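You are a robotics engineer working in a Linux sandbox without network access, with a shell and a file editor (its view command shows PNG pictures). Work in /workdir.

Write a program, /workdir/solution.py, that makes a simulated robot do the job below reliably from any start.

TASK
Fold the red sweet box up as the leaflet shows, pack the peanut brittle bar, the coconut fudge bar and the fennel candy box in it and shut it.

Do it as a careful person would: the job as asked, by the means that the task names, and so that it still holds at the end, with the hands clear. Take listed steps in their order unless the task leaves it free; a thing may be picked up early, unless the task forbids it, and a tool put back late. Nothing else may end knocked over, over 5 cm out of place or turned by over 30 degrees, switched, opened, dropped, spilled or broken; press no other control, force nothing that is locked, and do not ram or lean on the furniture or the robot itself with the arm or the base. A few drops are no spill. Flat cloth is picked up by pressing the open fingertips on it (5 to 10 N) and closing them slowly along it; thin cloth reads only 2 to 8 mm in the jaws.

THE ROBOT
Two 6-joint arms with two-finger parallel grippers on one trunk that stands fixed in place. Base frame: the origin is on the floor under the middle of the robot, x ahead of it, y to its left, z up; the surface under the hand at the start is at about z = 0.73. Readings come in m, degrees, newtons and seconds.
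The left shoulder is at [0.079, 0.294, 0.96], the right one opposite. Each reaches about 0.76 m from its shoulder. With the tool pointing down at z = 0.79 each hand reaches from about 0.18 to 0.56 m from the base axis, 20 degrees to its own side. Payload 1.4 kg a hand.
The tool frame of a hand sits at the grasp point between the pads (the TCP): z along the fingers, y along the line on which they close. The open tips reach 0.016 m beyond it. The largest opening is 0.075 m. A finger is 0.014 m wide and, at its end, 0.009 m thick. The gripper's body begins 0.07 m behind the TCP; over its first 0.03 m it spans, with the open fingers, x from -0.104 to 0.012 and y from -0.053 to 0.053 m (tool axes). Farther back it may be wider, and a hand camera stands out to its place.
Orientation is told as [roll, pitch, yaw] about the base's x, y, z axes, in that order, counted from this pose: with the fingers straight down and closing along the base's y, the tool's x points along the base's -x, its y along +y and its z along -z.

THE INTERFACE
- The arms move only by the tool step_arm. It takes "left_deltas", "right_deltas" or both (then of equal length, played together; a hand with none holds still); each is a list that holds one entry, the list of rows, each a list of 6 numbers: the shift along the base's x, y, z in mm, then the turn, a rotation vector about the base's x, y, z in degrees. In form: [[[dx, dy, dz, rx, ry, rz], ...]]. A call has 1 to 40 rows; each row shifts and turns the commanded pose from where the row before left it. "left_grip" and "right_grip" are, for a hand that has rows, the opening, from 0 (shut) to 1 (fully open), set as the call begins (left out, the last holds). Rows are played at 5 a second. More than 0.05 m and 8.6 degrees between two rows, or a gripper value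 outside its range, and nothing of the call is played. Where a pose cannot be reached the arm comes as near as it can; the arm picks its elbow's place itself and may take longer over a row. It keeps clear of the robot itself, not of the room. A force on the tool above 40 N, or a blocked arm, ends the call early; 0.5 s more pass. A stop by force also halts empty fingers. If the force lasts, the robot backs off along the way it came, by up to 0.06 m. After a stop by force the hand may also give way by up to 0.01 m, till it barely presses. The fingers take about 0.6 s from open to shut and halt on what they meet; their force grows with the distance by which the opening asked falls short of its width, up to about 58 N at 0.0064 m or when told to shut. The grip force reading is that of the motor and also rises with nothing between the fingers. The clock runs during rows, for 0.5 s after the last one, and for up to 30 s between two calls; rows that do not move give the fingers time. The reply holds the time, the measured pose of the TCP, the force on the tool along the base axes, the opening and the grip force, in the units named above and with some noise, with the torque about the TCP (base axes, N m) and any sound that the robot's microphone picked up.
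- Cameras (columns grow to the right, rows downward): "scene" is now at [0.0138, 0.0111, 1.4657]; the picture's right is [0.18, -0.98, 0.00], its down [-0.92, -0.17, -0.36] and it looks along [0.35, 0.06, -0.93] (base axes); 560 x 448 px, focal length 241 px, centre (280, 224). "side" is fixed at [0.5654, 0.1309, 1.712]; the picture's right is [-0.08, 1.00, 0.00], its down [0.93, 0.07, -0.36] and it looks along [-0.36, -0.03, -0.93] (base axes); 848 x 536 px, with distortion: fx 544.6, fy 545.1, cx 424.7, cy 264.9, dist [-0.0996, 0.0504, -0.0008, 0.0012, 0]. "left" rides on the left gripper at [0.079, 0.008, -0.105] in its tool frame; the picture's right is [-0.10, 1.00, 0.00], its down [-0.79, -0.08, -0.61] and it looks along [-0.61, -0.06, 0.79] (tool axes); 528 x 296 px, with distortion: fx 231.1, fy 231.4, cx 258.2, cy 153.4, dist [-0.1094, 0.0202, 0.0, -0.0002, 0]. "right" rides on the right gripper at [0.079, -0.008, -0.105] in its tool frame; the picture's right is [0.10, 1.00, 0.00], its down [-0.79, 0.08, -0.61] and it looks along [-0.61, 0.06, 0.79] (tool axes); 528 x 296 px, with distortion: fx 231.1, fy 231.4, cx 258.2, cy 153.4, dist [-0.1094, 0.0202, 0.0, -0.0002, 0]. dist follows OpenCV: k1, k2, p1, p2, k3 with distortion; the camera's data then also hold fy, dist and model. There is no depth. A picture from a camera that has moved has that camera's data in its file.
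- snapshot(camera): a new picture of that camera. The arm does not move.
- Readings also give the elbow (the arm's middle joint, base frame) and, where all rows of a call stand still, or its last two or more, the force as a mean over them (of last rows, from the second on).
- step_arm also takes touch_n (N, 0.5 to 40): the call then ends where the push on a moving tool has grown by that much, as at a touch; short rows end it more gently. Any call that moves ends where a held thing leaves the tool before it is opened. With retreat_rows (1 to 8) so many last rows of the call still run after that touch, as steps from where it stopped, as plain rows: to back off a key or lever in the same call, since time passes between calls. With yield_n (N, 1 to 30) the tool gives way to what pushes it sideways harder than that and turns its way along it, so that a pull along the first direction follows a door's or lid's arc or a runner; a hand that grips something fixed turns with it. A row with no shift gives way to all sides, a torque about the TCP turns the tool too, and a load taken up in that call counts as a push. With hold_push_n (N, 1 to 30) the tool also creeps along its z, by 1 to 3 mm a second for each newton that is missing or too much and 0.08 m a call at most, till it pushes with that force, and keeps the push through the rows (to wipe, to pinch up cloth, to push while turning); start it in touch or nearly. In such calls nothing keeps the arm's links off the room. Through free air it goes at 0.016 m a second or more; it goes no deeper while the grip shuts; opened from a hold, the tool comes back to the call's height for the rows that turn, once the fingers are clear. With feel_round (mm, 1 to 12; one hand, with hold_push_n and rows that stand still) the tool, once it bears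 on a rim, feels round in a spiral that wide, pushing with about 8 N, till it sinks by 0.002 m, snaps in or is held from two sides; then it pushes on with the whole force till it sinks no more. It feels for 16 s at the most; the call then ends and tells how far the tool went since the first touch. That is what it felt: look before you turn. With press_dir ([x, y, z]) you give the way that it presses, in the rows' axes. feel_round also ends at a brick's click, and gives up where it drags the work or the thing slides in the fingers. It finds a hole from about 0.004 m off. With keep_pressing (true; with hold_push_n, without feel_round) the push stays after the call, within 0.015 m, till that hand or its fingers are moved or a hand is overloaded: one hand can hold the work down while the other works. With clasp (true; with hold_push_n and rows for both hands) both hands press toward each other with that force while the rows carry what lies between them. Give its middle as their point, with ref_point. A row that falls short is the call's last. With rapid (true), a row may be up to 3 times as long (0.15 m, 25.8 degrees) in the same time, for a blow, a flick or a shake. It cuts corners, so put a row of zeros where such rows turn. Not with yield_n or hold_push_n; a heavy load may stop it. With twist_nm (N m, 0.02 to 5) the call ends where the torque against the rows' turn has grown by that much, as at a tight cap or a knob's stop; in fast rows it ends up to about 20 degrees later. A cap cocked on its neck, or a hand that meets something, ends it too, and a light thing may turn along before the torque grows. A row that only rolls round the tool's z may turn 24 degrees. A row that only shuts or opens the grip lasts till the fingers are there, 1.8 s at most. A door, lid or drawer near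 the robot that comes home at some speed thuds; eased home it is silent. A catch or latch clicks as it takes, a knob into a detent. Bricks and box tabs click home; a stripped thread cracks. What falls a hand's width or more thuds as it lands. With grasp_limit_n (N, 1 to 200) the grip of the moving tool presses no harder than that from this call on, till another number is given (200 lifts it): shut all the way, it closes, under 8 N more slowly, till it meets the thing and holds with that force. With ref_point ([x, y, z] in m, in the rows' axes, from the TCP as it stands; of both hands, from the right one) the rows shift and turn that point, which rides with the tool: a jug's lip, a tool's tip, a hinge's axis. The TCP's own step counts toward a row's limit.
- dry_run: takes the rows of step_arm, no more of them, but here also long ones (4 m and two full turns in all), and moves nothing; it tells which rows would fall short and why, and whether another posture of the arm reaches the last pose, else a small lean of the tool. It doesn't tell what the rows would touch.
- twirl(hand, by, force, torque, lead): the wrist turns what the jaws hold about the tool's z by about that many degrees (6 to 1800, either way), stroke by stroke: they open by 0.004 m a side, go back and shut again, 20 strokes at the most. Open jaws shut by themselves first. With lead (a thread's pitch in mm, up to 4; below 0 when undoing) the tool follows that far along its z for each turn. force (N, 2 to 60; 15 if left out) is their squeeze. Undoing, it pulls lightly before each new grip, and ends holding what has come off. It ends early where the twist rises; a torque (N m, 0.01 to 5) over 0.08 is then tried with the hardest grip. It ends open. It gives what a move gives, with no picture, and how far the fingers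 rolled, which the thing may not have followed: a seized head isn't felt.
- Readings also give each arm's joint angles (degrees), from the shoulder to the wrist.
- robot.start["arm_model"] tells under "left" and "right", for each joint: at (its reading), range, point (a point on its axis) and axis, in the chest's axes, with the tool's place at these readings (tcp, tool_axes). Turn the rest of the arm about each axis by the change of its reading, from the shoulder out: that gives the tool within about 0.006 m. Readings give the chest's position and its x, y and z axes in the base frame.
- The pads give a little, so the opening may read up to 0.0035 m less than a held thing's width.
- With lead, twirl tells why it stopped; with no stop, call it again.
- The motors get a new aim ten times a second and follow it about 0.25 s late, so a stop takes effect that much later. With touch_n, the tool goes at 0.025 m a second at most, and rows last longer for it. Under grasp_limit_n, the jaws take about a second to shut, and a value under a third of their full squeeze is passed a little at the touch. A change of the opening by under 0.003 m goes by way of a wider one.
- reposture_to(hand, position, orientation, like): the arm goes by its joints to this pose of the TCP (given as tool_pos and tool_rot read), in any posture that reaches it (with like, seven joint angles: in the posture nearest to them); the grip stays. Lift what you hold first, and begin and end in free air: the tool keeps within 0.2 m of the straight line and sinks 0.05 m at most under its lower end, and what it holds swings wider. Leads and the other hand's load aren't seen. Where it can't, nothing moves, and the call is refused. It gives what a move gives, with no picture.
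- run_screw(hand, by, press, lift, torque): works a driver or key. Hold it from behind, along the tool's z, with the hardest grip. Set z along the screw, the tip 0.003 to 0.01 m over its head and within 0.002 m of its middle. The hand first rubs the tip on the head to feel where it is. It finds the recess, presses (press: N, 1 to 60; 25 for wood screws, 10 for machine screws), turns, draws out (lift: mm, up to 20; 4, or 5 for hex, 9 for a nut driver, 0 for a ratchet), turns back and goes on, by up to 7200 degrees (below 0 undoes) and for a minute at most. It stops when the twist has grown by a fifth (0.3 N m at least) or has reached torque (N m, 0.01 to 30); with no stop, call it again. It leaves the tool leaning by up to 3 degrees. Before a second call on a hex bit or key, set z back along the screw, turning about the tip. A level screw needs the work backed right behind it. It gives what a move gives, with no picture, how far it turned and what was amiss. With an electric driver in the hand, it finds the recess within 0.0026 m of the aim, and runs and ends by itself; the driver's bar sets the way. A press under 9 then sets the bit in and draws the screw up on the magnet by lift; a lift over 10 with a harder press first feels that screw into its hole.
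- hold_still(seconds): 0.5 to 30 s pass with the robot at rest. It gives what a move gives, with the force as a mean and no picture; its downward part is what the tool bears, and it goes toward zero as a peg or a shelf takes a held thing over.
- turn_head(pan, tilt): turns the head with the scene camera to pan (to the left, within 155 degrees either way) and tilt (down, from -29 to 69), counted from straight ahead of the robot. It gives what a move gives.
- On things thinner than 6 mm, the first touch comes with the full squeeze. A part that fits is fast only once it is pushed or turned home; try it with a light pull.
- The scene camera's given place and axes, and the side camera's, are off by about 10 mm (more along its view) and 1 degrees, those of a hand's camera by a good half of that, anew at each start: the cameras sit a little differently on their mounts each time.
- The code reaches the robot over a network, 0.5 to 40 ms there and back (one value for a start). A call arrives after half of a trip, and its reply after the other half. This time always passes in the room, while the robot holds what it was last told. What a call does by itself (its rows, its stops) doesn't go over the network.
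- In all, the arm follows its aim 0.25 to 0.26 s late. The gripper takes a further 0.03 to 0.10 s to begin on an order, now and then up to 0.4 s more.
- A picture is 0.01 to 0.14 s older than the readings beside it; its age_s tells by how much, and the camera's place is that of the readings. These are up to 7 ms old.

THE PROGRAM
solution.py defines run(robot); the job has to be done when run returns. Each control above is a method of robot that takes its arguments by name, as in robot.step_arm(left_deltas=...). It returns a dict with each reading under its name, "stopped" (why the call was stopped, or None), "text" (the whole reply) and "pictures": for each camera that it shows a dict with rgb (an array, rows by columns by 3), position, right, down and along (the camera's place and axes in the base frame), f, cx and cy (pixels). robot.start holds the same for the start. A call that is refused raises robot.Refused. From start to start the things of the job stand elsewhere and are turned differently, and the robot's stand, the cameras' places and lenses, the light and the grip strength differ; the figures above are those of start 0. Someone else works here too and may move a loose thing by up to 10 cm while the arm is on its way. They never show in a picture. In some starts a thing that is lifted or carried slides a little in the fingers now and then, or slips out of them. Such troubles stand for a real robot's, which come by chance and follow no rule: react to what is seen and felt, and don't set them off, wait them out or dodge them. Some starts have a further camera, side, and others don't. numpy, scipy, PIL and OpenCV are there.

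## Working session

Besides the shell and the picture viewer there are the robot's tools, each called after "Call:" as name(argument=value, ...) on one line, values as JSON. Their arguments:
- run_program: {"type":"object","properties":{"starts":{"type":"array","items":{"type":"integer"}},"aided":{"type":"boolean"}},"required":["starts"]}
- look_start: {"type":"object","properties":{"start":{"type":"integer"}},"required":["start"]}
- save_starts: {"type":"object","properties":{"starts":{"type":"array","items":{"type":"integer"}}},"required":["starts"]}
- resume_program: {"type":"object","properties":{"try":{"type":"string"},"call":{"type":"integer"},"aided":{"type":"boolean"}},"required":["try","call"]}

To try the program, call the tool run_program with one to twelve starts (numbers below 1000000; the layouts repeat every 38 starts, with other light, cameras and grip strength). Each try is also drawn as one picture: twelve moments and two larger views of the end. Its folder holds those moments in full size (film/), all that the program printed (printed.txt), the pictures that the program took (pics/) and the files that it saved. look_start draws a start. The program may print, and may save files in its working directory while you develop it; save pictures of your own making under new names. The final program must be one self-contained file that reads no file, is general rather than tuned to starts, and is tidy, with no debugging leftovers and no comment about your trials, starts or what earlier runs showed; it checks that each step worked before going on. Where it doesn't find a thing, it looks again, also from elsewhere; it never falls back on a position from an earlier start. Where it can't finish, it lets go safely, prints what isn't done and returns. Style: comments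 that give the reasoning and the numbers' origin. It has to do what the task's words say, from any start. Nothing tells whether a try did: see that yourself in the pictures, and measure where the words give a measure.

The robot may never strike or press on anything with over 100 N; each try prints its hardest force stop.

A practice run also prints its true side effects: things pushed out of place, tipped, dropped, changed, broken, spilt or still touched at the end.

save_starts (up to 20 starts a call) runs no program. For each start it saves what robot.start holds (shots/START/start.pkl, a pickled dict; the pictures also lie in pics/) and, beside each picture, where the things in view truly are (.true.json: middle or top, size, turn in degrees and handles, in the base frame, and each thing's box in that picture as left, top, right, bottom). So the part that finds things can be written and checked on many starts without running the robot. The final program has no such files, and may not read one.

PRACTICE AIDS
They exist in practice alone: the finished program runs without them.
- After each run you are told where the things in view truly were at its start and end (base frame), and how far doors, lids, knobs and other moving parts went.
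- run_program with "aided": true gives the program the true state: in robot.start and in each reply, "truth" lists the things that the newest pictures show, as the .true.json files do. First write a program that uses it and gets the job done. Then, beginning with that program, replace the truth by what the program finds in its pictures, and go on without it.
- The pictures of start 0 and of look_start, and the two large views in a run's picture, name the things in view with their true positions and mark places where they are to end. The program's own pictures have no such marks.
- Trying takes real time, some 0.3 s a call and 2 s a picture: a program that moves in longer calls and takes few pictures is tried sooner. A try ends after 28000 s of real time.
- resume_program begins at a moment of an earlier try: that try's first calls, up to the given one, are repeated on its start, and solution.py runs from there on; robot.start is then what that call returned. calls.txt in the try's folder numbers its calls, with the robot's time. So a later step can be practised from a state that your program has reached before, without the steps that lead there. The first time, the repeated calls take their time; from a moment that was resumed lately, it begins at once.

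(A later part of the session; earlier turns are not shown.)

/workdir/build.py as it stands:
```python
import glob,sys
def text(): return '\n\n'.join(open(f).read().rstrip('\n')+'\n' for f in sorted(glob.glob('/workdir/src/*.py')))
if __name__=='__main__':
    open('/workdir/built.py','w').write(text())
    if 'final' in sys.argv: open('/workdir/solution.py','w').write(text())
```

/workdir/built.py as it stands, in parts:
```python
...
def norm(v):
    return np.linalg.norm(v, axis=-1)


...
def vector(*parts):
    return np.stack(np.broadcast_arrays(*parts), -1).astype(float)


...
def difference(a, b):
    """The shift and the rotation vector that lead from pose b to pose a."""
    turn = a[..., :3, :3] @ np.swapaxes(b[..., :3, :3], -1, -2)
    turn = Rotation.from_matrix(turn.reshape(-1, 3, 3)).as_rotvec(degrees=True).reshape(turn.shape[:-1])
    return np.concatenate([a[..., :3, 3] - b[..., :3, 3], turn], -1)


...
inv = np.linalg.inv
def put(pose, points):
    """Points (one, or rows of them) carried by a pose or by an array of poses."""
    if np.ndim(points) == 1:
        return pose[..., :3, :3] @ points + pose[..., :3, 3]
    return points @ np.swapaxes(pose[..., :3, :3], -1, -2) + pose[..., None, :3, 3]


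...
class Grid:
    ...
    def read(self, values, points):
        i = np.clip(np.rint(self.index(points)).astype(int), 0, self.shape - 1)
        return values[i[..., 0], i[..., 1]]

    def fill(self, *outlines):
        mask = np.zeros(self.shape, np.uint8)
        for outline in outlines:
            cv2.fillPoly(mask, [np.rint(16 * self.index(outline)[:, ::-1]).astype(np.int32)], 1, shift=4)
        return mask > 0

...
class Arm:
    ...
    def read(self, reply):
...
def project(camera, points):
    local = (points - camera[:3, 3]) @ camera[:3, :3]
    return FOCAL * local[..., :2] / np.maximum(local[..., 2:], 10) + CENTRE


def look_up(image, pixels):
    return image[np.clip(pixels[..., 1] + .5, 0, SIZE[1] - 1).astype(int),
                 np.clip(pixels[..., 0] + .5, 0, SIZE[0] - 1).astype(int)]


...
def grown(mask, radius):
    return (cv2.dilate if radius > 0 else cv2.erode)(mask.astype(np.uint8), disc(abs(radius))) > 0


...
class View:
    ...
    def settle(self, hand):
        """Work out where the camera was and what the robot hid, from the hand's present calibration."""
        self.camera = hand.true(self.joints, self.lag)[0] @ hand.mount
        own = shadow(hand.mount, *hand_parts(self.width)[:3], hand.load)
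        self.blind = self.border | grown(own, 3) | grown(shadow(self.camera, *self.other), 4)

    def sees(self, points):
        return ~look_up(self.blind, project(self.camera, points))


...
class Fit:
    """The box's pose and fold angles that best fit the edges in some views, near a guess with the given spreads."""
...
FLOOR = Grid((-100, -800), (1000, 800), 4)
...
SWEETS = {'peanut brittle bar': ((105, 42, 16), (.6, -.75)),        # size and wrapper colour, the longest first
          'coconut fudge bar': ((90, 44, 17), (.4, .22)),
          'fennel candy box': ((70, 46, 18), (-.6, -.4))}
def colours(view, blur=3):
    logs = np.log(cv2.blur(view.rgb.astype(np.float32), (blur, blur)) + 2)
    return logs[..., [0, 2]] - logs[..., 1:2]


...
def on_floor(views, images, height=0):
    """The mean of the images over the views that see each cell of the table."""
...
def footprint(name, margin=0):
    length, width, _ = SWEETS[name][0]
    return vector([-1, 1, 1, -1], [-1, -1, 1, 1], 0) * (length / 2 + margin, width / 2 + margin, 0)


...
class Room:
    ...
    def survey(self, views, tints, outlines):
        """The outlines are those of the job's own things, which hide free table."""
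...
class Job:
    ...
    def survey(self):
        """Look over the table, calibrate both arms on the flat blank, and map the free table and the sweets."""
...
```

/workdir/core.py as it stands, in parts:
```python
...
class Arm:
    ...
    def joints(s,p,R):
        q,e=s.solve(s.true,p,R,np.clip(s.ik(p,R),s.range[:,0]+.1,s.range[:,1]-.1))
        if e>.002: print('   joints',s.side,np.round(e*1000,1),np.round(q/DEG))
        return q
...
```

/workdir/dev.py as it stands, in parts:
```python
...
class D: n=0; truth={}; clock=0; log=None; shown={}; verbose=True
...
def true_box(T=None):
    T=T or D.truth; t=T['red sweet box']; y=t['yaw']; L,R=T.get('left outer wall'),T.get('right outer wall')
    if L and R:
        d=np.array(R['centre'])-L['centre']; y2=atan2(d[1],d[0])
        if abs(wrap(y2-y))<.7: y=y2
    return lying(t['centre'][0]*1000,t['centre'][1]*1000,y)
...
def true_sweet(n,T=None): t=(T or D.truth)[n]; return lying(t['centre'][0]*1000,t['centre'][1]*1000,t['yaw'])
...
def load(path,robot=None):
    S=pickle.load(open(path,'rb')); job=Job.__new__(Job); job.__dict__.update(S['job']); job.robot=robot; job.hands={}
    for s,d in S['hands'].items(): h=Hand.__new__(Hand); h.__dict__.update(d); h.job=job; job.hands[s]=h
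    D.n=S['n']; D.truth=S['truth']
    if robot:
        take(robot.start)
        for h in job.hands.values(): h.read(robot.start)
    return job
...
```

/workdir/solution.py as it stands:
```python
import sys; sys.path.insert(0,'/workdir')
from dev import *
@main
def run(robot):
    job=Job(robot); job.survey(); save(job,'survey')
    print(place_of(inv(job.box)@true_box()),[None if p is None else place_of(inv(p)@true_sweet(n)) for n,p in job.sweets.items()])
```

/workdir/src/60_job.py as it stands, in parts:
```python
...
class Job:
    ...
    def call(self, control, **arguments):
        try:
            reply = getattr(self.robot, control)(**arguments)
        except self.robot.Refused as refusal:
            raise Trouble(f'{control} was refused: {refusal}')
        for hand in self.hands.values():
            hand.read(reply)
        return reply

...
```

Call:
run_program(starts=[3,6,14,0,16,28], aided=true)

```text
start 3: the program ran to its end; ended at 1 s after 2 calls; force stops 0; side effects: none; picture: runs/087_start3/film.png
truly, at the start (base frame, m): red sweet box middle [0.414, -0.085, 0.731], turned -94.0 degrees; peanut brittle bar middle [0.222, 0.152, 0.738], turned 72.0 degrees; red sweet box inside top [0.418, -0.085, 0.733], turned -94.0 degrees; coconut fudge bar middle [0.377, 0.342, 0.738], turned -89.0 degrees; fennel candy box middle [0.375, 0.215, 0.739], turned -135.0 degrees; red sweet box front wall middle [0.323, -0.079, 0.731], turned to 0.0 degrees (shut 90.0, open 0.0); red sweet box right front ear middle [0.316, -0.195, 0.731], turned to -0.0 degrees (shut 90.0, open 0.0); red sweet box left front ear middle [0.332, 0.037, 0.731], turned to -0.0 degrees (shut 90.0, open 0.0); red sweet box right outer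 wall middle [0.405, -0.211, 0.731], turned to -0.0 degrees (shut 90.0, open 0.0); red sweet box left outer wall middle [0.422, 0.041, 0.731], turned to -0.0 degrees (shut 90.0, open 0.0); red sweet box right wall top middle [0.403, -0.246, 0.731], turned to 0.0 degrees (shut 90.0, open 0.0); red sweet box back wall middle [0.505, -0.091, 0.731], turned to -0.0 degrees (shut 90.0, open 0.0); red sweet box left wall top middle [0.425, 0.077, 0.731], turned to 0.0 degrees (shut 90.0, open 0.0); red sweet box right inner wall middle [0.4, -0.282, 0.731], turned to 0.0 degrees (shut 90.0, open 0.0); red sweet box right back ear middle [0.496, -0.207, 0.731], turned to 0.0 degrees (shut 90.0, open 0.0); red sweet box left back ear middle [0.512, 0.025, 0.731], turned to 0.0 degrees (shut 90.0, open 0.0)
truly, at the end (base frame, m): red sweet box middle [0.414, -0.085, 0.731], turned -94.0 degrees; peanut brittle bar middle [0.222, 0.152, 0.738], turned 72.0 degrees; red sweet box inside top [0.418, -0.085, 0.733], turned -94.0 degrees; coconut fudge bar middle [0.377, 0.342, 0.738], turned -89.0 degrees; fennel candy box middle [0.375, 0.215, 0.739], turned -135.0 degrees; red sweet box front wall middle [0.323, -0.079, 0.731], turned to 0.0 degrees (shut 90.0, open 0.0); red sweet box right front ear middle [0.316, -0.195, 0.731], turned to -0.0 degrees (shut 90.0, open 0.0); red sweet box left front ear middle [0.332, 0.037, 0.731], turned to -0.0 degrees (shut 90.0, open 0.0); red sweet box right outer wall middle [0.405, -0.211, 0.731], turned to -0.0 degrees (shut 90.0, open 0.0); red sweet box left outer wall middle [0.422, 0.041, 0.731], turned to -0.0 degrees (shut 90.0, open 0.0); red sweet box right wall top middle [0.403, -0.246, 0.731], turned to 0.0 degrees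 (shut 90.0, open 0.0); red sweet box back wall middle [0.505, -0.091, 0.731], turned to -0.0 degrees (shut 90.0, open 0.0); red sweet box left wall top middle [0.425, 0.077, 0.731], turned to 0.0 degrees (shut 90.0, open 0.0); red sweet box right inner wall middle [0.4, -0.282, 0.731], turned to 0.0 degrees (shut 90.0, open 0.0); red sweet box right back ear middle [0.496, -0.207, 0.731], turned to 0.0 degrees (shut 90.0, open 0.0); red sweet box left back ear middle [0.512, 0.025, 0.731], turned to 0.0 degrees (shut 90.0, open 0.0)
truly, parts that move: red sweet box front wall turns from 90 (shut) to 0 (open) degrees: 0 at the start, 0 to 0 on the way, 0 at the end; red sweet box right front ear turns from 90 (shut) to 0 (open) degrees: -0 at the start, -0 to -0 on the way, -0 at the end; red sweet box left front ear turns from 90 (shut) to 0 (open) degrees: -0 at the start, -0 to -0 on the way, -0 at the end; red sweet box right outer wall turns from 90 (shut) to 0 (open) degrees: -0 at the start, -0 to -0 on the way, -0 at the end; red sweet box left outer wall turns from 90 (shut) to 0 (open) degrees: -0 at the start, -0 to -0 on the way, -0 at the end; red sweet box right wall top turns from 90 (shut) to 0 (open) degrees: 0 at the start, 0 to 0 on the way, 0 at the end; red sweet box back wall turns from 90 (shut) to 0 (open) degrees: -0 at the start, -0 to -0 on the way, -0 at the end; red sweet box left wall top turns from 90 (shut) to 0 (open) degrees: 0 at the start, 0 to 0 on the way, 0 at the end
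EXC 1 KeyError('right_tool_rot') roll, pitch, yaw = reply[self.name + '_tool_rot']
calls 1 clock 1 real 3 cpu 1

start 6: the program ran to its end; ended at 1 s after 2 calls; force stops 0; side effects: none; picture: runs/087_start6/film.png
truly, at the start (base frame, m): red sweet box middle [0.402, -0.125, 0.731], turned -92.0 degrees; peanut brittle bar middle [0.309, 0.16, 0.738], turned -101.0 degrees; red sweet box inside top [0.406, -0.125, 0.733], turned -92.0 degrees; coconut fudge bar middle [0.414, 0.204, 0.738], turned -159.0 degrees; fennel candy box middle [0.538, 0.208, 0.739], turned 126.0 degrees; red sweet box front wall middle [0.311, -0.121, 0.731], turned to 0.0 degrees (shut 90.0, open 0.0); red sweet box left inner wall middle [0.41, 0.072, 0.731], turned to 0.0 degrees (shut 90.0, open 0.0); red sweet box right front ear middle [0.308, -0.237, 0.731], turned to -0.0 degrees (shut 90.0, open 0.0); red sweet box left wall top middle [0.408, 0.037, 0.731], turned to 0.0 degrees (shut 90.0, open 0.0); red sweet box left front ear middle [0.316, -0.005, 0.731], turned to -0.0 degrees (shut 90.0, open 0.0); red sweet box left outer wall middle [0.407, 0.001, 0.731], turned to -0.0 degrees (shut 90.0, open 0.0); red sweet box right outer wall middle [0.398, -0.251, 0.731], turned to -0.0 degrees (shut 90.0, open 0.0); red sweet box right wall top middle [0.396, -0.286, 0.731], turned to 0.0 degrees (shut 90.0, open 0.0); red sweet box back wall middle [0.494, -0.128, 0.731], turned to -0.0 degrees (shut 90.0, open 0.0); red sweet box right inner wall middle [0.395, -0.322, 0.731], turned to 0.0 degrees (shut 90.0, open 0.0); red sweet box right back ear middle [0.488, -0.244, 0.731], turned to 0.0 degrees (shut 90.0, open 0.0)
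truly, at the end (base frame, m): red sweet box middle [0.402, -0.125, 0.731], turned -92.0 degrees; peanut brittle bar middle [0.309, 0.16, 0.738], turned -101.0 degrees; red sweet box inside top [0.406, -0.125, 0.733], turned -92.0 degrees; coconut fudge bar middle [0.414, 0.204, 0.738], turned -159.0 degrees; fennel candy box middle [0.538, 0.208, 0.739], turned 126.0 degrees; red sweet box front wall middle [0.311, -0.121, 0.731], turned to 0.0 degrees (shut 90.0, open 0.0); red sweet box left inner wall middle [0.41, 0.072, 0.731], turned to 0.0 degrees (shut 90.0, open 0.0); red sweet box right front ear middle [0.308, -0.237, 0.731], turned to -0.0 degrees (shut 90.0, open 0.0); red sweet box left wall top middle [0.408, 0.037, 0.731], turned to 0.0 degrees (shut 90.0, open 0.0); red sweet box left front ear middle [0.316, -0.005, 0.731], turned to -0.0 degrees (shut 90.0, open 0.0); red sweet box left outer wall middle [0.407, 0.001, 0.731], turned to -0.0 degrees (shut 90.0, open 0.0); red sweet box right outer wall middle [0.398, -0.251, 0.731], turned to -0.0 degrees (shut 90.0, open 0.0); red sweet box right wall top middle [0.396, -0.286, 0.731], turned to 0.0 degrees (shut 90.0, open 0.0); red sweet box back wall middle [0.494, -0.128, 0.731], turned to -0.0 degrees (shut 90.0, open 0.0); red sweet box right inner wall middle [0.395, -0.322, 0.731], turned to 0.0 degrees (shut 90.0, open 0.0); red sweet box right back ear middle [0.488, -0.244, 0.731], turned to 0.0 degrees (shut 90.0, open 0.0)
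truly, parts that move: red sweet box front wall turns from 90 (shut) to 0 (open) degrees: 0 at the start, 0 to 0 on the way, 0 at the end; red sweet box left inner wall turns from 90 (shut) to 0 (open) degrees: 0 at the start, 0 to 0 on the way, 0 at the end; red sweet box right front ear turns from 90 (shut) to 0 (open) degrees: -0 at the start, -0 to -0 on the way, -0 at the end; red sweet box left wall top turns from 90 (shut) to 0 (open) degrees: 0 at the start, 0 to 0 on the way, 0 at the end; red sweet box left front ear turns from 90 (shut) to 0 (open) degrees: -0 at the start, -0 to -0 on the way, -0 at the end; red sweet box left outer wall turns from 90 (shut) to 0 (open) degrees: -0 at the start, -0 to -0 on the way, -0 at the end; red sweet box right outer wall turns from 90 (shut) to 0 (open) degrees: -0 at the start, -0 to -0 on the way, -0 at the end; red sweet box right wall top turns from 90 (shut) to 0 (open) degrees: 0 at the start, 0 to 0 on the way, 0 at the end
EXC 1 KeyError('right_tool_rot') roll, pitch, yaw = reply[self.name + '_tool_rot']
calls 1 clock 1 real 2 cpu 2

start 14: the program ran to its end; ended at 1 s after 2 calls; force stops 0; side effects: none; picture: runs/087_start14/film.png
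truly, at the start (base frame, m): red sweet box middle [0.41, -0.115, 0.731], turned -84.0 degrees; peanut brittle bar middle [0.358, 0.211, 0.738], turned 171.0 degrees; red sweet box inside top [0.414, -0.115, 0.733], turned -84.0 degrees; coconut fudge bar middle [0.449, 0.366, 0.738], turned 180.0 degrees; fennel candy box middle [0.485, 0.216, 0.739], turned 179.0 degrees; red sweet box left front ear middle [0.308, -0.009, 0.731], turned to -0.0 degrees (shut 90.0, open 0.0); red sweet box front wall middle [0.319, -0.125, 0.731], turned to 0.0 degrees (shut 90.0, open 0.0); red sweet box left outer wall middle [0.397, 0.01, 0.731], turned to -0.0 degrees (shut 90.0, open 0.0); red sweet box left wall top middle [0.393, 0.046, 0.731], turned to 0.0 degrees (shut 90.0, open 0.0); red sweet box right front ear middle [0.333, -0.24, 0.731], turned to -0.0 degrees (shut 90.0, open 0.0); red sweet box left inner wall middle [0.39, 0.081, 0.731], turned to 0.0 degrees (shut 90.0, open 0.0); red sweet box left back ear middle [0.488, 0.01, 0.731], turned to 0.0 degrees (shut 90.0, open 0.0); red sweet box right outer wall middle [0.423, -0.24, 0.731], turned to -0.0 degrees (shut 90.0, open 0.0); red sweet box back wall middle [0.501, -0.106, 0.731], turned to -0.0 degrees (shut 90.0, open 0.0); red sweet box right wall top middle [0.427, -0.276, 0.731], turned to 0.0 degrees (shut 90.0, open 0.0); red sweet box right back ear middle [0.512, -0.221, 0.731], turned to 0.0 degrees (shut 90.0, open 0.0)
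truly, at the end (base frame, m): red sweet box middle [0.41, -0.115, 0.731], turned -84.0 degrees; peanut brittle bar middle [0.358, 0.211, 0.738], turned 171.0 degrees; red sweet box inside top [0.414, -0.115, 0.733], turned -84.0 degrees; coconut fudge bar middle [0.449, 0.366, 0.738], turned 180.0 degrees; fennel candy box middle [0.485, 0.216, 0.739], turned 179.0 degrees; red sweet box left front ear middle [0.308, -0.009, 0.731], turned to -0.0 degrees (shut 90.0, open 0.0); red sweet box front wall middle [0.319, -0.125, 0.731], turned to 0.0 degrees (shut 90.0, open 0.0); red sweet box left outer wall middle [0.397, 0.01, 0.731], turned to -0.0 degrees (shut 90.0, open 0.0); red sweet box left wall top middle [0.393, 0.046, 0.731], turned to 0.0 degrees (shut 90.0, open 0.0); red sweet box right front ear middle [0.333, -0.24, 0.731], turned to -0.0 degrees (shut 90.0, open 0.0); red sweet box left inner wall middle [0.39, 0.081, 0.731], turned to 0.0 degrees (shut 90.0, open 0.0); red sweet box left back ear middle [0.488, 0.01, 0.731], turned to 0.0 degrees (shut 90.0, open 0.0); red sweet box right outer wall middle [0.423, -0.24, 0.731], turned to -0.0 degrees (shut 90.0, open 0.0); red sweet box back wall middle [0.501, -0.106, 0.731], turned to -0.0 degrees (shut 90.0, open 0.0); red sweet box right wall top middle [0.427, -0.276, 0.731], turned to 0.0 degrees (shut 90.0, open 0.0); red sweet box right back ear middle [0.512, -0.221, 0.731], turned to 0.0 degrees (shut 90.0, open 0.0)
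truly, parts that move: red sweet box left front ear turns from 90 (shut) to 0 (open) degrees: -0 at the start, -0 to -0 on the way, -0 at the end; red sweet box front wall turns from 90 (shut) to 0 (open) degrees: 0 at the start, 0 to 0 on the way, 0 at the end; red sweet box left outer wall turns from 90 (shut) to 0 (open) degrees: -0 at the start, -0 to -0 on the way, -0 at the end; red sweet box left wall top turns from 90 (shut) to 0 (open) degrees: 0 at the start, 0 to 0 on the way, 0 at the end; red sweet box right front ear turns from 90 (shut) to 0 (open) degrees: -0 at the start, -0 to -0 on the way, -0 at the end; red sweet box left inner wall turns from 90 (shut) to 0 (open) degrees: 0 at the start, 0 to 0 on the way, 0 at the end; red sweet box left back ear turns from 90 (shut) to 0 (open) degrees: 0 at the start, 0 to 0 on the way, 0 at the end; red sweet box right outer wall turns from 90 (shut) to 0 (open) degrees: -0 at the start, -0 to -0 on the way, -0 at the end
EXC 1 KeyError('right_tool_rot') roll, pitch, yaw = reply[self.name + '_tool_rot']
calls 1 clock 1 real 2 cpu 2

start 0: the program ran to its end; ended at 1 s after 2 calls; force stops 0; side effects: none; picture: runs/087_start0/film.png
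truly, at the start (base frame, m): red sweet box middle [0.247, -0.122, 0.731], turned -100.0 degrees; peanut brittle bar middle [0.206, 0.163, 0.738], turned -84.0 degrees; red sweet box inside top [0.251, -0.122, 0.733], turned -100.0 degrees; coconut fudge bar middle [0.42, 0.113, 0.738], turned -56.0 degrees; fennel candy box middle [0.379, 0.225, 0.739], turned -71.0 degrees; red sweet box left inner wall middle [0.28, 0.073, 0.731], turned to 0.0 degrees (shut 90.0, open 0.0); red sweet box back wall middle [0.338, -0.137, 0.731], turned to -0.0 degrees (shut 90.0, open 0.0); leaflet middle [0.583, 0.267, 0.863], turned -88.0 degrees; red sweet box left wall top middle [0.274, 0.038, 0.731], turned to 0.0 degrees (shut 90.0, open 0.0); red sweet box left back ear middle [0.355, -0.022, 0.731], turned to 0.0 degrees (shut 90.0, open 0.0); red sweet box lid middle [0.426, -0.152, 0.731], turned to -0.0 degrees (shut 90.0, open 0.0); red sweet box right back ear middle [0.317, -0.251, 0.731], turned to 0.0 degrees (shut 90.0, open 0.0); red sweet box left outer wall middle [0.268, 0.002, 0.731], turned to -0.0 degrees (shut 90.0, open 0.0); red sweet box right outer wall middle [0.226, -0.246, 0.731], turned to -0.0 degrees (shut 90.0, open 0.0); red sweet box left lid wing middle [0.444, -0.047, 0.731], turned to 0.0 degrees (shut 90.0, open 0.0); red sweet box right lid wing middle [0.409, -0.257, 0.731], turned to 0.0 degrees (shut 90.0, open 0.0)
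truly, at the end (base frame, m): red sweet box middle [0.247, -0.122, 0.731], turned -100.0 degrees; peanut brittle bar middle [0.206, 0.163, 0.738], turned -84.0 degrees; red sweet box inside top [0.251, -0.122, 0.733], turned -100.0 degrees; coconut fudge bar middle [0.42, 0.113, 0.738], turned -56.0 degrees; fennel candy box middle [0.379, 0.225, 0.739], turned -71.0 degrees; red sweet box left inner wall middle [0.28, 0.073, 0.731], turned to 0.0 degrees (shut 90.0, open 0.0); red sweet box back wall middle [0.338, -0.137, 0.731], turned to -0.0 degrees (shut 90.0, open 0.0); leaflet middle [0.583, 0.267, 0.863], turned -88.0 degrees; red sweet box left wall top middle [0.274, 0.038, 0.731], turned to 0.0 degrees (shut 90.0, open 0.0); red sweet box left back ear middle [0.355, -0.022, 0.731], turned to 0.0 degrees (shut 90.0, open 0.0); red sweet box lid middle [0.426, -0.152, 0.731], turned to -0.0 degrees (shut 90.0, open 0.0); red sweet box right back ear middle [0.317, -0.251, 0.731], turned to 0.0 degrees (shut 90.0, open 0.0); red sweet box left outer wall middle [0.268, 0.002, 0.731], turned to -0.0 degrees (shut 90.0, open 0.0); red sweet box right outer wall middle [0.226, -0.246, 0.731], turned to -0.0 degrees (shut 90.0, open 0.0); red sweet box left lid wing middle [0.444, -0.047, 0.731], turned to 0.0 degrees (shut 90.0, open 0.0); red sweet box right lid wing middle [0.409, -0.257, 0.731], turned to 0.0 degrees (shut 90.0, open 0.0)
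truly, parts that move: red sweet box left inner wall turns from 90 (shut) to 0 (open) degrees: 0 at the start, 0 to 0 on the way, 0 at the end; red sweet box back wall turns from 90 (shut) to 0 (open) degrees: -0 at the start, -0 to -0 on the way, -0 at the end; red sweet box left wall top turns from 90 (shut) to 0 (open) degrees: 0 at the start, 0 to 0 on the way, 0 at the end; red sweet box left back ear turns from 90 (shut) to 0 (open) degrees: 0 at the start, 0 to 0 on the way, 0 at the end; red sweet box lid turns from 90 (shut) to 0 (open) degrees: -0 at the start, -0 to -0 on the way, -0 at the end; red sweet box right back ear turns from 90 (shut) to 0 (open) degrees: 0 at the start, 0 to 0 on the way, 0 at the end; red sweet box left outer wall turns from 90 (shut) to 0 (open) degrees: -0 at the start, -0 to -0 on the way, -0 at the end; red sweet box right outer wall turns from 90 (shut) to 0 (open) degrees: -0 at the start, -0 to -0 on the way, -0 at the end
EXC 1 KeyError('right_tool_rot') roll, pitch, yaw = reply[self.name + '_tool_rot']
calls 1 clock 1 real 2 cpu 1

start 16: the program ran to its end; ended at 1 s after 2 calls; force stops 0; side effects: none; picture: runs/087_start16/film.png
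truly, at the start (base frame, m): red sweet box middle [0.456, 0.156, 0.731], turned -46.0 degrees; peanut brittle bar middle [0.291, 0.381, 0.738], turned -171.0 degrees; red sweet box inside top [0.459, 0.159, 0.733], turned -46.0 degrees; coconut fudge bar middle [0.228, 0.497, 0.738], turned 135.0 degrees; fennel candy box middle [0.454, 0.404, 0.739], turned -91.0 degrees; red sweet box front wall middle [0.39, 0.093, 0.731], turned to 0.0 degrees (shut 90.0, open 0.0); red sweet box left front ear middle [0.31, 0.178, 0.731], turned to -0.0 degrees (shut 90.0, open 0.0); leaflet middle [0.451, 0.634, 0.863], turned -47.0 degrees; red sweet box left inner wall middle [0.319, 0.298, 0.731], turned to 0.0 degrees (shut 90.0, open 0.0); red sweet box right front ear middle [0.472, 0.01, 0.731], turned to -0.0 degrees (shut 90.0, open 0.0); red sweet box left wall top middle [0.344, 0.273, 0.731], turned to 0.0 degrees (shut 90.0, open 0.0); red sweet box left back ear middle [0.44, 0.303, 0.731], turned to 0.0 degrees (shut 90.0, open 0.0); red sweet box left outer wall middle [0.369, 0.247, 0.731], turned to -0.0 degrees (shut 90.0, open 0.0); red sweet box left lid wing middle [0.514, 0.359, 0.731], turned to 0.0 degrees (shut 90.0, open 0.0); red sweet box right outer wall middle [0.543, 0.066, 0.731], turned to -0.0 degrees (shut 90.0, open 0.0); red sweet box right wall top middle [0.568, 0.04, 0.731], turned to 0.0 degrees (shut 90.0, open 0.0)
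truly, at the end (base frame, m): red sweet box middle [0.456, 0.156, 0.731], turned -46.0 degrees; peanut brittle bar middle [0.291, 0.381, 0.738], turned -171.0 degrees; red sweet box inside top [0.459, 0.159, 0.733], turned -46.0 degrees; coconut fudge bar middle [0.228, 0.497, 0.738], turned 135.0 degrees; fennel candy box middle [0.454, 0.404, 0.739], turned -91.0 degrees; red sweet box front wall middle [0.39, 0.093, 0.731], turned to 0.0 degrees (shut 90.0, open 0.0); red sweet box left front ear middle [0.31, 0.178, 0.731], turned to -0.0 degrees (shut 90.0, open 0.0); leaflet middle [0.451, 0.634, 0.863], turned -47.0 degrees; red sweet box left inner wall middle [0.319, 0.298, 0.731], turned to 0.0 degrees (shut 90.0, open 0.0); red sweet box right front ear middle [0.472, 0.01, 0.731], turned to -0.0 degrees (shut 90.0, open 0.0); red sweet box left wall top middle [0.344, 0.273, 0.731], turned to 0.0 degrees (shut 90.0, open 0.0); red sweet box left back ear middle [0.44, 0.303, 0.731], turned to 0.0 degrees (shut 90.0, open 0.0); red sweet box left outer wall middle [0.369, 0.247, 0.731], turned to -0.0 degrees (shut 90.0, open 0.0); red sweet box left lid wing middle [0.514, 0.359, 0.731], turned to 0.0 degrees (shut 90.0, open 0.0); red sweet box right outer wall middle [0.543, 0.066, 0.731], turned to -0.0 degrees (shut 90.0, open 0.0); red sweet box right wall top middle [0.568, 0.04, 0.731], turned to 0.0 degrees (shut 90.0, open 0.0)
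truly, parts that move: red sweet box front wall turns from 90 (shut) to 0 (open) degrees: 0 at the start, 0 to 0 on the way, 0 at the end; red sweet box left front ear turns from 90 (shut) to 0 (open) degrees: -0 at the start, -0 to -0 on the way, -0 at the end; red sweet box left inner wall turns from 90 (shut) to 0 (open) degrees: 0 at the start, 0 to 0 on the way, 0 at the end; red sweet box right front ear turns from 90 (shut) to 0 (open) degrees: -0 at the start, -0 to -0 on the way, -0 at the end; red sweet box left wall top turns from 90 (shut) to 0 (open) degrees: 0 at the start, 0 to 0 on the way, 0 at the end; red sweet box left back ear turns from 90 (shut) to 0 (open) degrees: 0 at the start, 0 to 0 on the way, 0 at the end; red sweet box left outer wall turns from 90 (shut) to 0 (open) degrees: -0 at the start, -0 to -0 on the way, -0 at the end; red sweet box left lid wing turns from 90 (shut) to 0 (open) degrees: 0 at the start, 0 to 0 on the way, 0 at the end
EXC 1 KeyError('right_tool_rot') roll, pitch, yaw = reply[self.name + '_tool_rot']
calls 1 clock 1 real 2 cpu 2

start 28: the program ran to its end; ended at 1 s after 2 calls; force stops 0; side effects: none; picture: runs/087_start28/film.png
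truly, at the start (base frame, m): red sweet box middle [0.311, -0.212, 0.731], turned 145.0 degrees; peanut brittle bar middle [0.482, 0.038, 0.738], turned 17.0 degrees; red sweet box inside top [0.309, -0.216, 0.733], turned 145.0 degrees; coconut fudge bar middle [0.561, 0.132, 0.738], turned 156.0 degrees; fennel candy box middle [0.566, -0.027, 0.739], turned 131.0 degrees; red sweet box back wall middle [0.258, -0.287, 0.731], turned to -0.0 degrees (shut 90.0, open 0.0); red sweet box left outer wall middle [0.414, -0.286, 0.731], turned to -0.0 degrees (shut 90.0, open 0.0); red sweet box left back ear middle [0.354, -0.353, 0.731], turned to 0.0 degrees (shut 90.0, open 0.0); red sweet box front wall middle [0.364, -0.138, 0.731], turned to 0.0 degrees (shut 90.0, open 0.0); red sweet box right back ear middle [0.164, -0.218, 0.731], turned to 0.0 degrees (shut 90.0, open 0.0); red sweet box right outer wall middle [0.209, -0.139, 0.731], turned to -0.0 degrees (shut 90.0, open 0.0); red sweet box right front ear middle [0.269, -0.072, 0.731], turned to -0.0 degrees (shut 90.0, open 0.0); red sweet box lid middle [0.206, -0.36, 0.731], turned to -0.0 degrees (shut 90.0, open 0.0); red sweet box left wall top middle [0.443, -0.306, 0.731], turned to 0.0 degrees (shut 90.0, open 0.0); red sweet box left front ear middle [0.458, -0.207, 0.731], turned to -0.0 degrees (shut 90.0, open 0.0); red sweet box left lid wing middle [0.292, -0.422, 0.731], turned to 0.0 degrees (shut 90.0, open 0.0)
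truly, at the end (base frame, m): red sweet box middle [0.311, -0.212, 0.731], turned 145.0 degrees; peanut brittle bar middle [0.482, 0.038, 0.738], turned 17.0 degrees; red sweet box inside top [0.309, -0.216, 0.733], turned 145.0 degrees; coconut fudge bar middle [0.561, 0.132, 0.738], turned 156.0 degrees; fennel candy box middle [0.566, -0.027, 0.739], turned 131.0 degrees; red sweet box back wall middle [0.258, -0.287, 0.731], turned to -0.0 degrees (shut 90.0, open 0.0); red sweet box left outer wall middle [0.414, -0.286, 0.731], turned to -0.0 degrees (shut 90.0, open 0.0); red sweet box left back ear middle [0.354, -0.353, 0.731], turned to 0.0 degrees (shut 90.0, open 0.0); red sweet box front wall middle [0.364, -0.138, 0.731], turned to 0.0 degrees (shut 90.0, open 0.0); red sweet box right back ear middle [0.164, -0.218, 0.731], turned to 0.0 degrees (shut 90.0, open 0.0); red sweet box right outer wall middle [0.209, -0.139, 0.731], turned to -0.0 degrees (shut 90.0, open 0.0); red sweet box right front ear middle [0.269, -0.072, 0.731], turned to -0.0 degrees (shut 90.0, open 0.0); red sweet box lid middle [0.206, -0.36, 0.731], turned to -0.0 degrees (shut 90.0, open 0.0); red sweet box left wall top middle [0.443, -0.306, 0.731], turned to 0.0 degrees (shut 90.0, open 0.0); red sweet box left front ear middle [0.458, -0.207, 0.731], turned to -0.0 degrees (shut 90.0, open 0.0); red sweet box left lid wing middle [0.292, -0.422, 0.731], turned to 0.0 degrees (shut 90.0, open 0.0)
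truly, parts that move: red sweet box back wall turns from 90 (shut) to 0 (open) degrees: -0 at the start, -0 to -0 on the way, -0 at the end; red sweet box left outer wall turns from 90 (shut) to 0 (open) degrees: -0 at the start, -0 to -0 on the way, -0 at the end; red sweet box left back ear turns from 90 (shut) to 0 (open) degrees: 0 at the start, 0 to 0 on the way, 0 at the end; red sweet box front wall turns from 90 (shut) to 0 (open) degrees: 0 at the start, 0 to 0 on the way, 0 at the end; red sweet box right back ear turns from 90 (shut) to 0 (open) degrees: 0 at the start, 0 to 0 on the way, 0 at the end; red sweet box right outer wall turns from 90 (shut) to 0 (open) degrees: -0 at the start, -0 to -0 on the way, -0 at the end; red sweet box right front ear turns from 90 (shut) to 0 (open) degrees: -0 at the start, -0 to -0 on the way, -0 at the end; red sweet box lid turns from 90 (shut) to 0 (open) degrees: -0 at the start, -0 to -0 on the way, -0 at the end
EXC 1 KeyError('right_tool_rot') roll, pitch, yaw = reply[self.name + '_tool_rot']
calls 1 clock 1 real 2 cpu 1
```

```bash
cd /workdir; python3 - <<'E'
s=open('src/60_job.py').read()
s=s.replace("""        for hand in self.hands.values():
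            hand.read(reply)
        return reply""","""        if control != 'snapshot':
            for hand in self.hands.values():
                hand.read(reply)
        return reply""")
open('src/60_job.py','w').write(s)
E
python3 build.py
```

```text
(no output)
```

Call:
run_program(starts=[3], aided=true)

```text
start 3: the program ran to its end; ended at 126 s after 55 calls; force stops 0; side effects: none; picture: runs/088_start3/film.png
truly, at the start (base frame, m): red sweet box middle [0.414, -0.085, 0.731], turned -94.0 degrees; peanut brittle bar middle [0.222, 0.152, 0.738], turned 72.0 degrees; red sweet box inside top [0.418, -0.085, 0.733], turned -94.0 degrees; coconut fudge bar middle [0.377, 0.342, 0.738], turned -89.0 degrees; fennel candy box middle [0.375, 0.215, 0.739], turned -135.0 degrees; red sweet box front wall middle [0.323, -0.079, 0.731], turned to 0.0 degrees (shut 90.0, open 0.0); red sweet box right front ear middle [0.316, -0.195, 0.731], turned to -0.0 degrees (shut 90.0, open 0.0); red sweet box left front ear middle [0.332, 0.037, 0.731], turned to -0.0 degrees (shut 90.0, open 0.0); red sweet box right outer wall middle [0.405, -0.211, 0.731], turned to -0.0 degrees (shut 90.0, open 0.0); red sweet box left outer wall middle [0.422, 0.041, 0.731], turned to -0.0 degrees (shut 90.0, open 0.0); red sweet box right wall top middle [0.403, -0.246, 0.731], turned to 0.0 degrees (shut 90.0, open 0.0); red sweet box back wall middle [0.505, -0.091, 0.731], turned to -0.0 degrees (shut 90.0, open 0.0); red sweet box left wall top middle [0.425, 0.077, 0.731], turned to 0.0 degrees (shut 90.0, open 0.0); red sweet box right inner wall middle [0.4, -0.282, 0.731], turned to 0.0 degrees (shut 90.0, open 0.0); red sweet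 box right back ear middle [0.496, -0.207, 0.731], turned to 0.0 degrees (shut 90.0, open 0.0); red sweet box left back ear middle [0.512, 0.025, 0.731], turned to 0.0 degrees (shut 90.0, open 0.0)
truly, at the end (base frame, m): red sweet box middle [0.414, -0.085, 0.731], turned -94.0 degrees; peanut brittle bar middle [0.222, 0.152, 0.738], turned 72.0 degrees; red sweet box inside top [0.418, -0.085, 0.733], turned -94.0 degrees; coconut fudge bar middle [0.377, 0.342, 0.738], turned -89.0 degrees; fennel candy box middle [0.375, 0.215, 0.739], turned -135.0 degrees; red sweet box right front ear middle [0.316, -0.195, 0.731], turned to -0.0 degrees (shut 90.0, open 0.0); red sweet box front wall middle [0.323, -0.079, 0.731], turned to 0.0 degrees (shut 90.0, open 0.0); red sweet box right outer wall middle [0.405, -0.211, 0.731], turned to -0.0 degrees (shut 90.0, open 0.0); red sweet box right wall top middle [0.403, -0.246, 0.731], turned to 0.0 degrees (shut 90.0, open 0.0); red sweet box right inner wall middle [0.4, -0.282, 0.731], turned to 0.0 degrees (shut 90.0, open 0.0); red sweet box right back ear middle [0.496, -0.207, 0.731], turned to 0.0 degrees (shut 90.0, open 0.0); red sweet box back wall middle [0.505, -0.091, 0.731], turned to -0.0 degrees (shut 90.0, open 0.0); red sweet box left front ear middle [0.332, 0.037, 0.731], turned to -0.0 degrees (shut 90.0, open 0.0); pointed lamp finial middle [0.265, -0.485, 0.762], turned -90.0 degrees; short lamp stem middle [0.38, -0.485, 0.777], turned -90.0 degrees; red sweet box left outer wall middle [0.422, 0.041, 0.731], turned to -0.0 degrees (shut 90.0, open 0.0)
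truly, parts that move: red sweet box front wall turns from 90 (shut) to 0 (open) degrees: 0 at the start, 0 to 0 on the way, 0 at the end; red sweet box right front ear turns from 90 (shut) to 0 (open) degrees: -0 at the start, -0 to -0 on the way, -0 at the end; red sweet box left front ear turns from 90 (shut) to 0 (open) degrees: -0 at the start, -0 to -0 on the way, -0 at the end; red sweet box right outer wall turns from 90 (shut) to 0 (open) degrees: -0 at the start, -0 to -0 on the way, -0 at the end; red sweet box left outer wall turns from 90 (shut) to 0 (open) degrees: -0 at the start, -0 to -0 on the way, -0 at the end; red sweet box right wall top turns from 90 (shut) to 0 (open) degrees: 0 at the start, 0 to 0 on the way, 0 at the end; red sweet box back wall turns from 90 (shut) to 0 (open) degrees: -0 at the start, -0 to -0 on the way, -0 at the end; red sweet box left wall top turns from 90 (shut) to 0 (open) degrees: 0 at the start, 0 to 0 on the way, 0 at the end
[-4.  12.7  0.3] [None, array([-1.5, 11. ,  1. ]), None]
calls 55 clock 126 real 194 cpu 23
```

```bash
cd /workdir; cat runs/088_start3/log.txt | cut -c1-150 | head -40; cat > t35.py <<'E'
from dev import *
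import built
np.set_printoptions(precision=2)
def get(d):
    job=load(glob.glob(d+'/st/*survey.pkl')[0]); views=[pickle.load(open(f,'rb')) for f in sorted(glob.glob(d+'/views/*.pkl'))]; views=[v for v in views if v.n<=D.n]
    for v in views: v.settle(job.hands[v.side])
    return job,views
def picture(job,views):
    im=np.stack([on_floor(views,[v.rgb[...,k].astype(float) for v in views]) for k in range(3)],-1)*1.6
    e=lambda m:m&~grown(m,-1)
    im[e(job.room.free>0)]=(0,255,255); im[e(job.room.table>0)]=(255,255,0)
    for n,p in job.sweets.items():
        if p is not None: im[e(FLOOR.fill(put(p,footprint(n,6))))]=(255,0,255)
    return np.clip(im,0,255).astype(np.uint8)[::-1,::-1]
if __name__=='__main__':
    job,views=get(sys.argv[1]); print(job.tints)
    for v in views:
        f=Fit([v],job.box,{},(40,40,25,5,5,8),slack=(0,0)); print(v.n,v.side,v.joints.round(),f.expected,f.matched,difference(f.box,job.box))
    G=job.box@inv(true_box())
    for n in SWEETS:
        (L,W,H),c=SWEETS[n]; T=G@true_sweet(n)
        for v in views:
            P=put(T,vector(*np.mgrid[-.6:.61:.05,-.66:.67:.11],0).reshape(-1,3)*(L,W,0)+Z*H); S=vector(*np.mgrid[-.6:.61:.05,-.66:.67:.11],0).reshape(-1,3)
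            if v.sees(P).all():
                C=look_up(colours(v)-job.tints[v.side],project(v.camera,P)); lab=(np.abs(S[:,0]+.145)<.27)&(np.abs(S[:,1])<.35); ins=np.abs(S).max(1)<.5
                print(n[:6],v.n,np.percentile(C[lab],[25,50,75],axis=0).T.ravel(),np.percentile(C[ins&~lab],[25,50,75],axis=0).T.ravel(),round(norm(v.camera[:3,3]-T[:3,3])))
    cv2.imwrite('v/a.png',cv2.resize(picture(job,views),None,fx=3,fy=3)[...,::-1])
E
python3 t35.py runs/088_start3
```

```text
1 1s survey:1035 r w75.0 
2 1s NOTE  {'taken': ''}
3 3s survey:1035 l w75.1 
4 3s NOTE  {'taken': ''}
5 5s travel:614 r w75.0 
6 5s NOTE  {'taken': ''}
7 7s travel:614 r w75.0 
8 7s NOTE  {'taken': ''}
9 9s travel:614 r w75.0 
10 9s NOTE  {'taken': ''}
11 12s travel:614 r w75.0 
12 12s NOTE  {'taken': ''}
13 16s travel:614 l w75.1 
14 16s NOTE  {'taken': ''}
15 18s travel:614 l w75.1 
16 18s NOTE  {'taken': ''}
17 20s travel:614 l w75.1 
18 20s NOTE  {'taken': ''}
19 22s travel:614 l w75.1 
20 22s NOTE  {'taken': ''}
21 28s travel:614 l [ 407 -175  188] err[ 1  2 -2][0 0 0] F[0. 0. 0.] w75.1  | box[ -0.6 -23.8   0.2] t0
22 32s travel:614 r [187 -62 116] err[ 2  2 -1][0 0 0] F[0. 0. 0.] w75.0  | box[ -0.6 -23.8   0.2] t0
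23 32s NOTE  {'taken': ''}
24 38s travel:614 r [ 57  47 249] err[ 0  0 -1][0 0 0] F[0. 0. 0.] w75.0  | box[ -0.6 -23.8   0.2] t0
25 38s NOTE  {'taken': ''}
26 42s travel:614 r [-89   3 176] err[ 0 -2 -2][-1  0  0] F[0. 0. 0.] w75.0  | box[ -0.6 -23.8   0.2] t0
27 42s NOTE  {'taken': ''}
28 48s travel:614 r [ 26 -48  74] err[0 0 1][0 0 0] F[0. 0. 0.] w75.0  | box[ -0.6 -23.8   0.2] t0
29 48s NOTE  {'taken': ''}
30 53s travel:614 r [121 -49 195] err[1 0 1][0 0 0] F[0. 0. 0.] w75.0  | box[ -0.6 -23.8   0.2] t0
31 53s NOTE  {'taken': ''}
32 58s travel:614 r [-46 -87  94] err[-2  1 -1][0 0 0] F[0. 0. 0.] w75.0  | box[ -0.6 -23.8   0.2] t0
33 58s NOTE  {'taken': ''}
34 64s travel:614 r [-86  18 107] err[ 0 -1 -1][0 0 1] F[0. 0. 0.] w75.0  | box[ -0.6 -23.8   0.2] t0
35 64s NOTE  {'taken': ''}
37 74s travel:614 r [135  -9 140] err[0 0 1][0 0 0] F[0. 0. 0.] w75.0  | box[ -0.6 -23.8   0.2] t0
38 74s NOTE  {'taken': ''}
39 81s travel:614 r [ 249 -102  187] err[ 0  0 -3][-1  0  0] F[0. 0. 0.] w75.0  | box[-3.4  4.3  0.3] t0
40 85s travel:614 l [  6 -15  89] err[-3 -1 -1][0 0 0] F[0. 0. 0.] w75.1  | box[-3.4  4.3  0.3] t0
41 85s NOTE  {'taken': ''}
{1: array([-0.02, -0.25], dtype=float32), -1: array([ 0.03, -0.3 ], dtype=float32)}
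2 1 [35. 22. 86. 71. 90. 35.] 213 209 [ 0.67 -0.19  0.35  0.01 -0.1  -0.11]
4 -1 [12.  7. 92. 80. 90. 11.] 188 185 [-0.01  0.16  0.26  0.03 -0.   -0.04]
6 1 [ 14.  -3. 110.  48.  90.  -0.] 203 198 [ 0.32  0.52  0.04  0.13 -0.04  0.08]
8 1 [ 25.   7. 100.  74.  90.  -0.] 167 166 [-0.23 -1.11 -0.52 -0.26 -0.01 -0.12]
10 1 [ -0.  -5. 113.  80.  90.  -0.] 201 179 [-1.36  0.41 -0.27  0.06  0.07  0.19]
12 1 [-30. -13. 117.  64.  91.   0.] 152 142 [ 0.28  0.07  0.16 -0.03 -0.1   0.13]
14 -1 [ 15.  -3. 111.  47.  90.  -0.] 259 243 [ 0.91  0.15  0.08 -0.04 -0.1   0.04]
16 -1 [25.  7. 99. 74. 89. -1.] 182 173 [-0.65  0.39  0.59 -0.07 -0.    0.03]
18 -1 [ -0.  -5. 113.  80.  90.   0.] 145 142 [-1.83 -0.44 -0.62  0.08  0.06  0.01]
20 -1 [-30. -13. 117.  64.  91.   0.] 104 104 [-0.92  1.18  1.04  0.03 -0.1  -0.34]
23 1 [-17.  -8. 150.   9.  45. -45.] 242 223 [-0.56 -0.4  -0.72  0.02  0.09  0.12]
25 1 [  29.   10.   94.   55.   94. -107.] 175 173 [ 0.41  0.57  0.09  0.15 -0.01 -0.06]
27 1 [ 63.  54.  65.  75. 144. -81.] 190 182 [-1.03 -0.62  0.34  0.26  0.24  0.02]
29 1 [ 49.  13. 149. -29. 123.   7.] 209 195 [ 0.07 -0.13  0.2   0.11 -0.03  0.09]
31 1 [-13. -13. 150.  10.  46.  87.] 185 181 [ 0.68  0.34 -0.16 -0.34 -0.05  0.03]
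33 1 [ 56.   8. 147. -14. 125. 102.] 204 177 [ 0.13 -0.23 -0.34 -0.15 -0.01 -0.25]
35 1 [ 48.  58.  50.  78. 127. 100.] 197 190 [ 0.09  0.44  0.11 -0.16  0.07 -0.01]
38 1 [ 35.  -2. 163. -34. 117. -86.] 198 189 [ 0.66  0.09  0.37  0.09 -0.05 -0.05]
41 -1 [ 61.  37.  98.   8. 132.  47.] 199 174 [-0.4   0.06  0.51  0.07  0.19  0.01]
43 -1 [ 36.   7. 152. -40.  84.  -1.] 224 196 [-0.41 -0.28 -0.04  0.08  0.01 -0.02]
45 -1 [ 68.  37. 106.   3. 142. -92.] 171 167 [ 0.88  0.01  0.7  -0.16  0.4   0.22]
47 -1 [ 45.  29. 150. -61.  90. -95.] 165 157 [ 0.39  0.24  0.14  0.11  0.15 -0.06]
49 -1 [  62.   56.   39.   69.  128. -103.] 159 155 [ 0.21 -0.1  -0.35 -0.23  0.2   0.01]
51 -1 [ 65.  59.  48.  73. 137. -14.] 180 162 [-0.09 -0.87  0.59 -0.26  0.06  0.13]
53 -1 [ 35.  25. 138. -37.  66. 102.] 153 130 [-0.32 -0.57  0.21  0.25 -0.06 -0.02]
55 -1 [ 66.  53.  50.  67. 122. 108.] 197 179 [ 0.17  0.02  0.4  -0.04  0.07  0.15]
peanut 8 [ 0.13  0.16  0.2  -0.13 -0.09 -0.06] [ 0.44  0.48  0.52 -0.84 -0.74 -0.59] 526
peanut 18 [ 0.12  0.15  0.18 -0.11 -0.09 -0.06] [ 0.36  0.43  0.5  -0.68 -0.51 -0.34] 407
peanut 23 [ 0.17  0.21  0.24 -0.17 -0.13 -0.1 ] [ 0.28  0.34  0.38 -0.38 -0.29 -0.22] 548
coconu 4 [ 0.13  0.15  0.16 -0.07 -0.05 -0.02] [0.21 0.31 0.38 0.03 0.07 0.12] 421
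coconu 8 [ 0.14  0.16  0.18 -0.07 -0.04  0.  ] [0.22 0.27 0.35 0.02 0.06 0.1 ] 694
coconu 16 [ 0.13  0.14  0.16 -0.08 -0.06 -0.04] [0.2  0.33 0.38 0.01 0.07 0.1 ] 397
coconu 20 [ 0.12  0.14  0.15 -0.06 -0.04 -0.02] [0.2  0.28 0.4  0.02 0.06 0.13] 402
coconu 23 [0.13 0.14 0.16 0.   0.02 0.03] [0.18 0.21 0.24 0.04 0.07 0.09] 745
coconu 55 [ 0.13  0.15  0.16 -0.04 -0.01  0.01] [0.19 0.25 0.3  0.03 0.07 0.1 ] 612
fennel 2 [ 0.07  0.11  0.15 -0.11 -0.06 -0.05] [-0.39 -0.26  0.08 -0.49 -0.41 -0.12] 471
fennel 4 [ 0.07  0.11  0.13 -0.07 -0.06 -0.04] [-0.22 -0.09  0.07 -0.35 -0.24 -0.09] 414
fennel 6 [ 0.08  0.11  0.13 -0.11 -0.08 -0.05] [-0.37 -0.07  0.07 -0.48 -0.26 -0.12] 582
fennel 10 [ 0.08  0.11  0.13 -0.1  -0.07 -0.04] [-0.37 -0.07  0.07 -0.47 -0.23 -0.12] 674
fennel 20 [ 0.07  0.1   0.13 -0.1  -0.06 -0.05] [-0.29 -0.03  0.09 -0.4  -0.25 -0.09] 429
fennel 23 [ 0.05  0.08  0.1  -0.04 -0.02 -0.02] [-0.03  0.03  0.1  -0.12 -0.07 -0.04] 622
fennel 29 [ 0.06  0.09  0.11 -0.05 -0.04 -0.02] [-0.15 -0.01  0.06 -0.23 -0.13 -0.06] 418
fennel 49 [ 0.07  0.1   0.12 -0.09 -0.06 -0.05] [-0.2  -0.1   0.08 -0.33 -0.24 -0.1 ] 501
fennel 55 [ 0.07  0.1   0.12 -0.07 -0.06 -0.05] [-0.19 -0.03  0.06 -0.3  -0.16 -0.1 ] 499
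```

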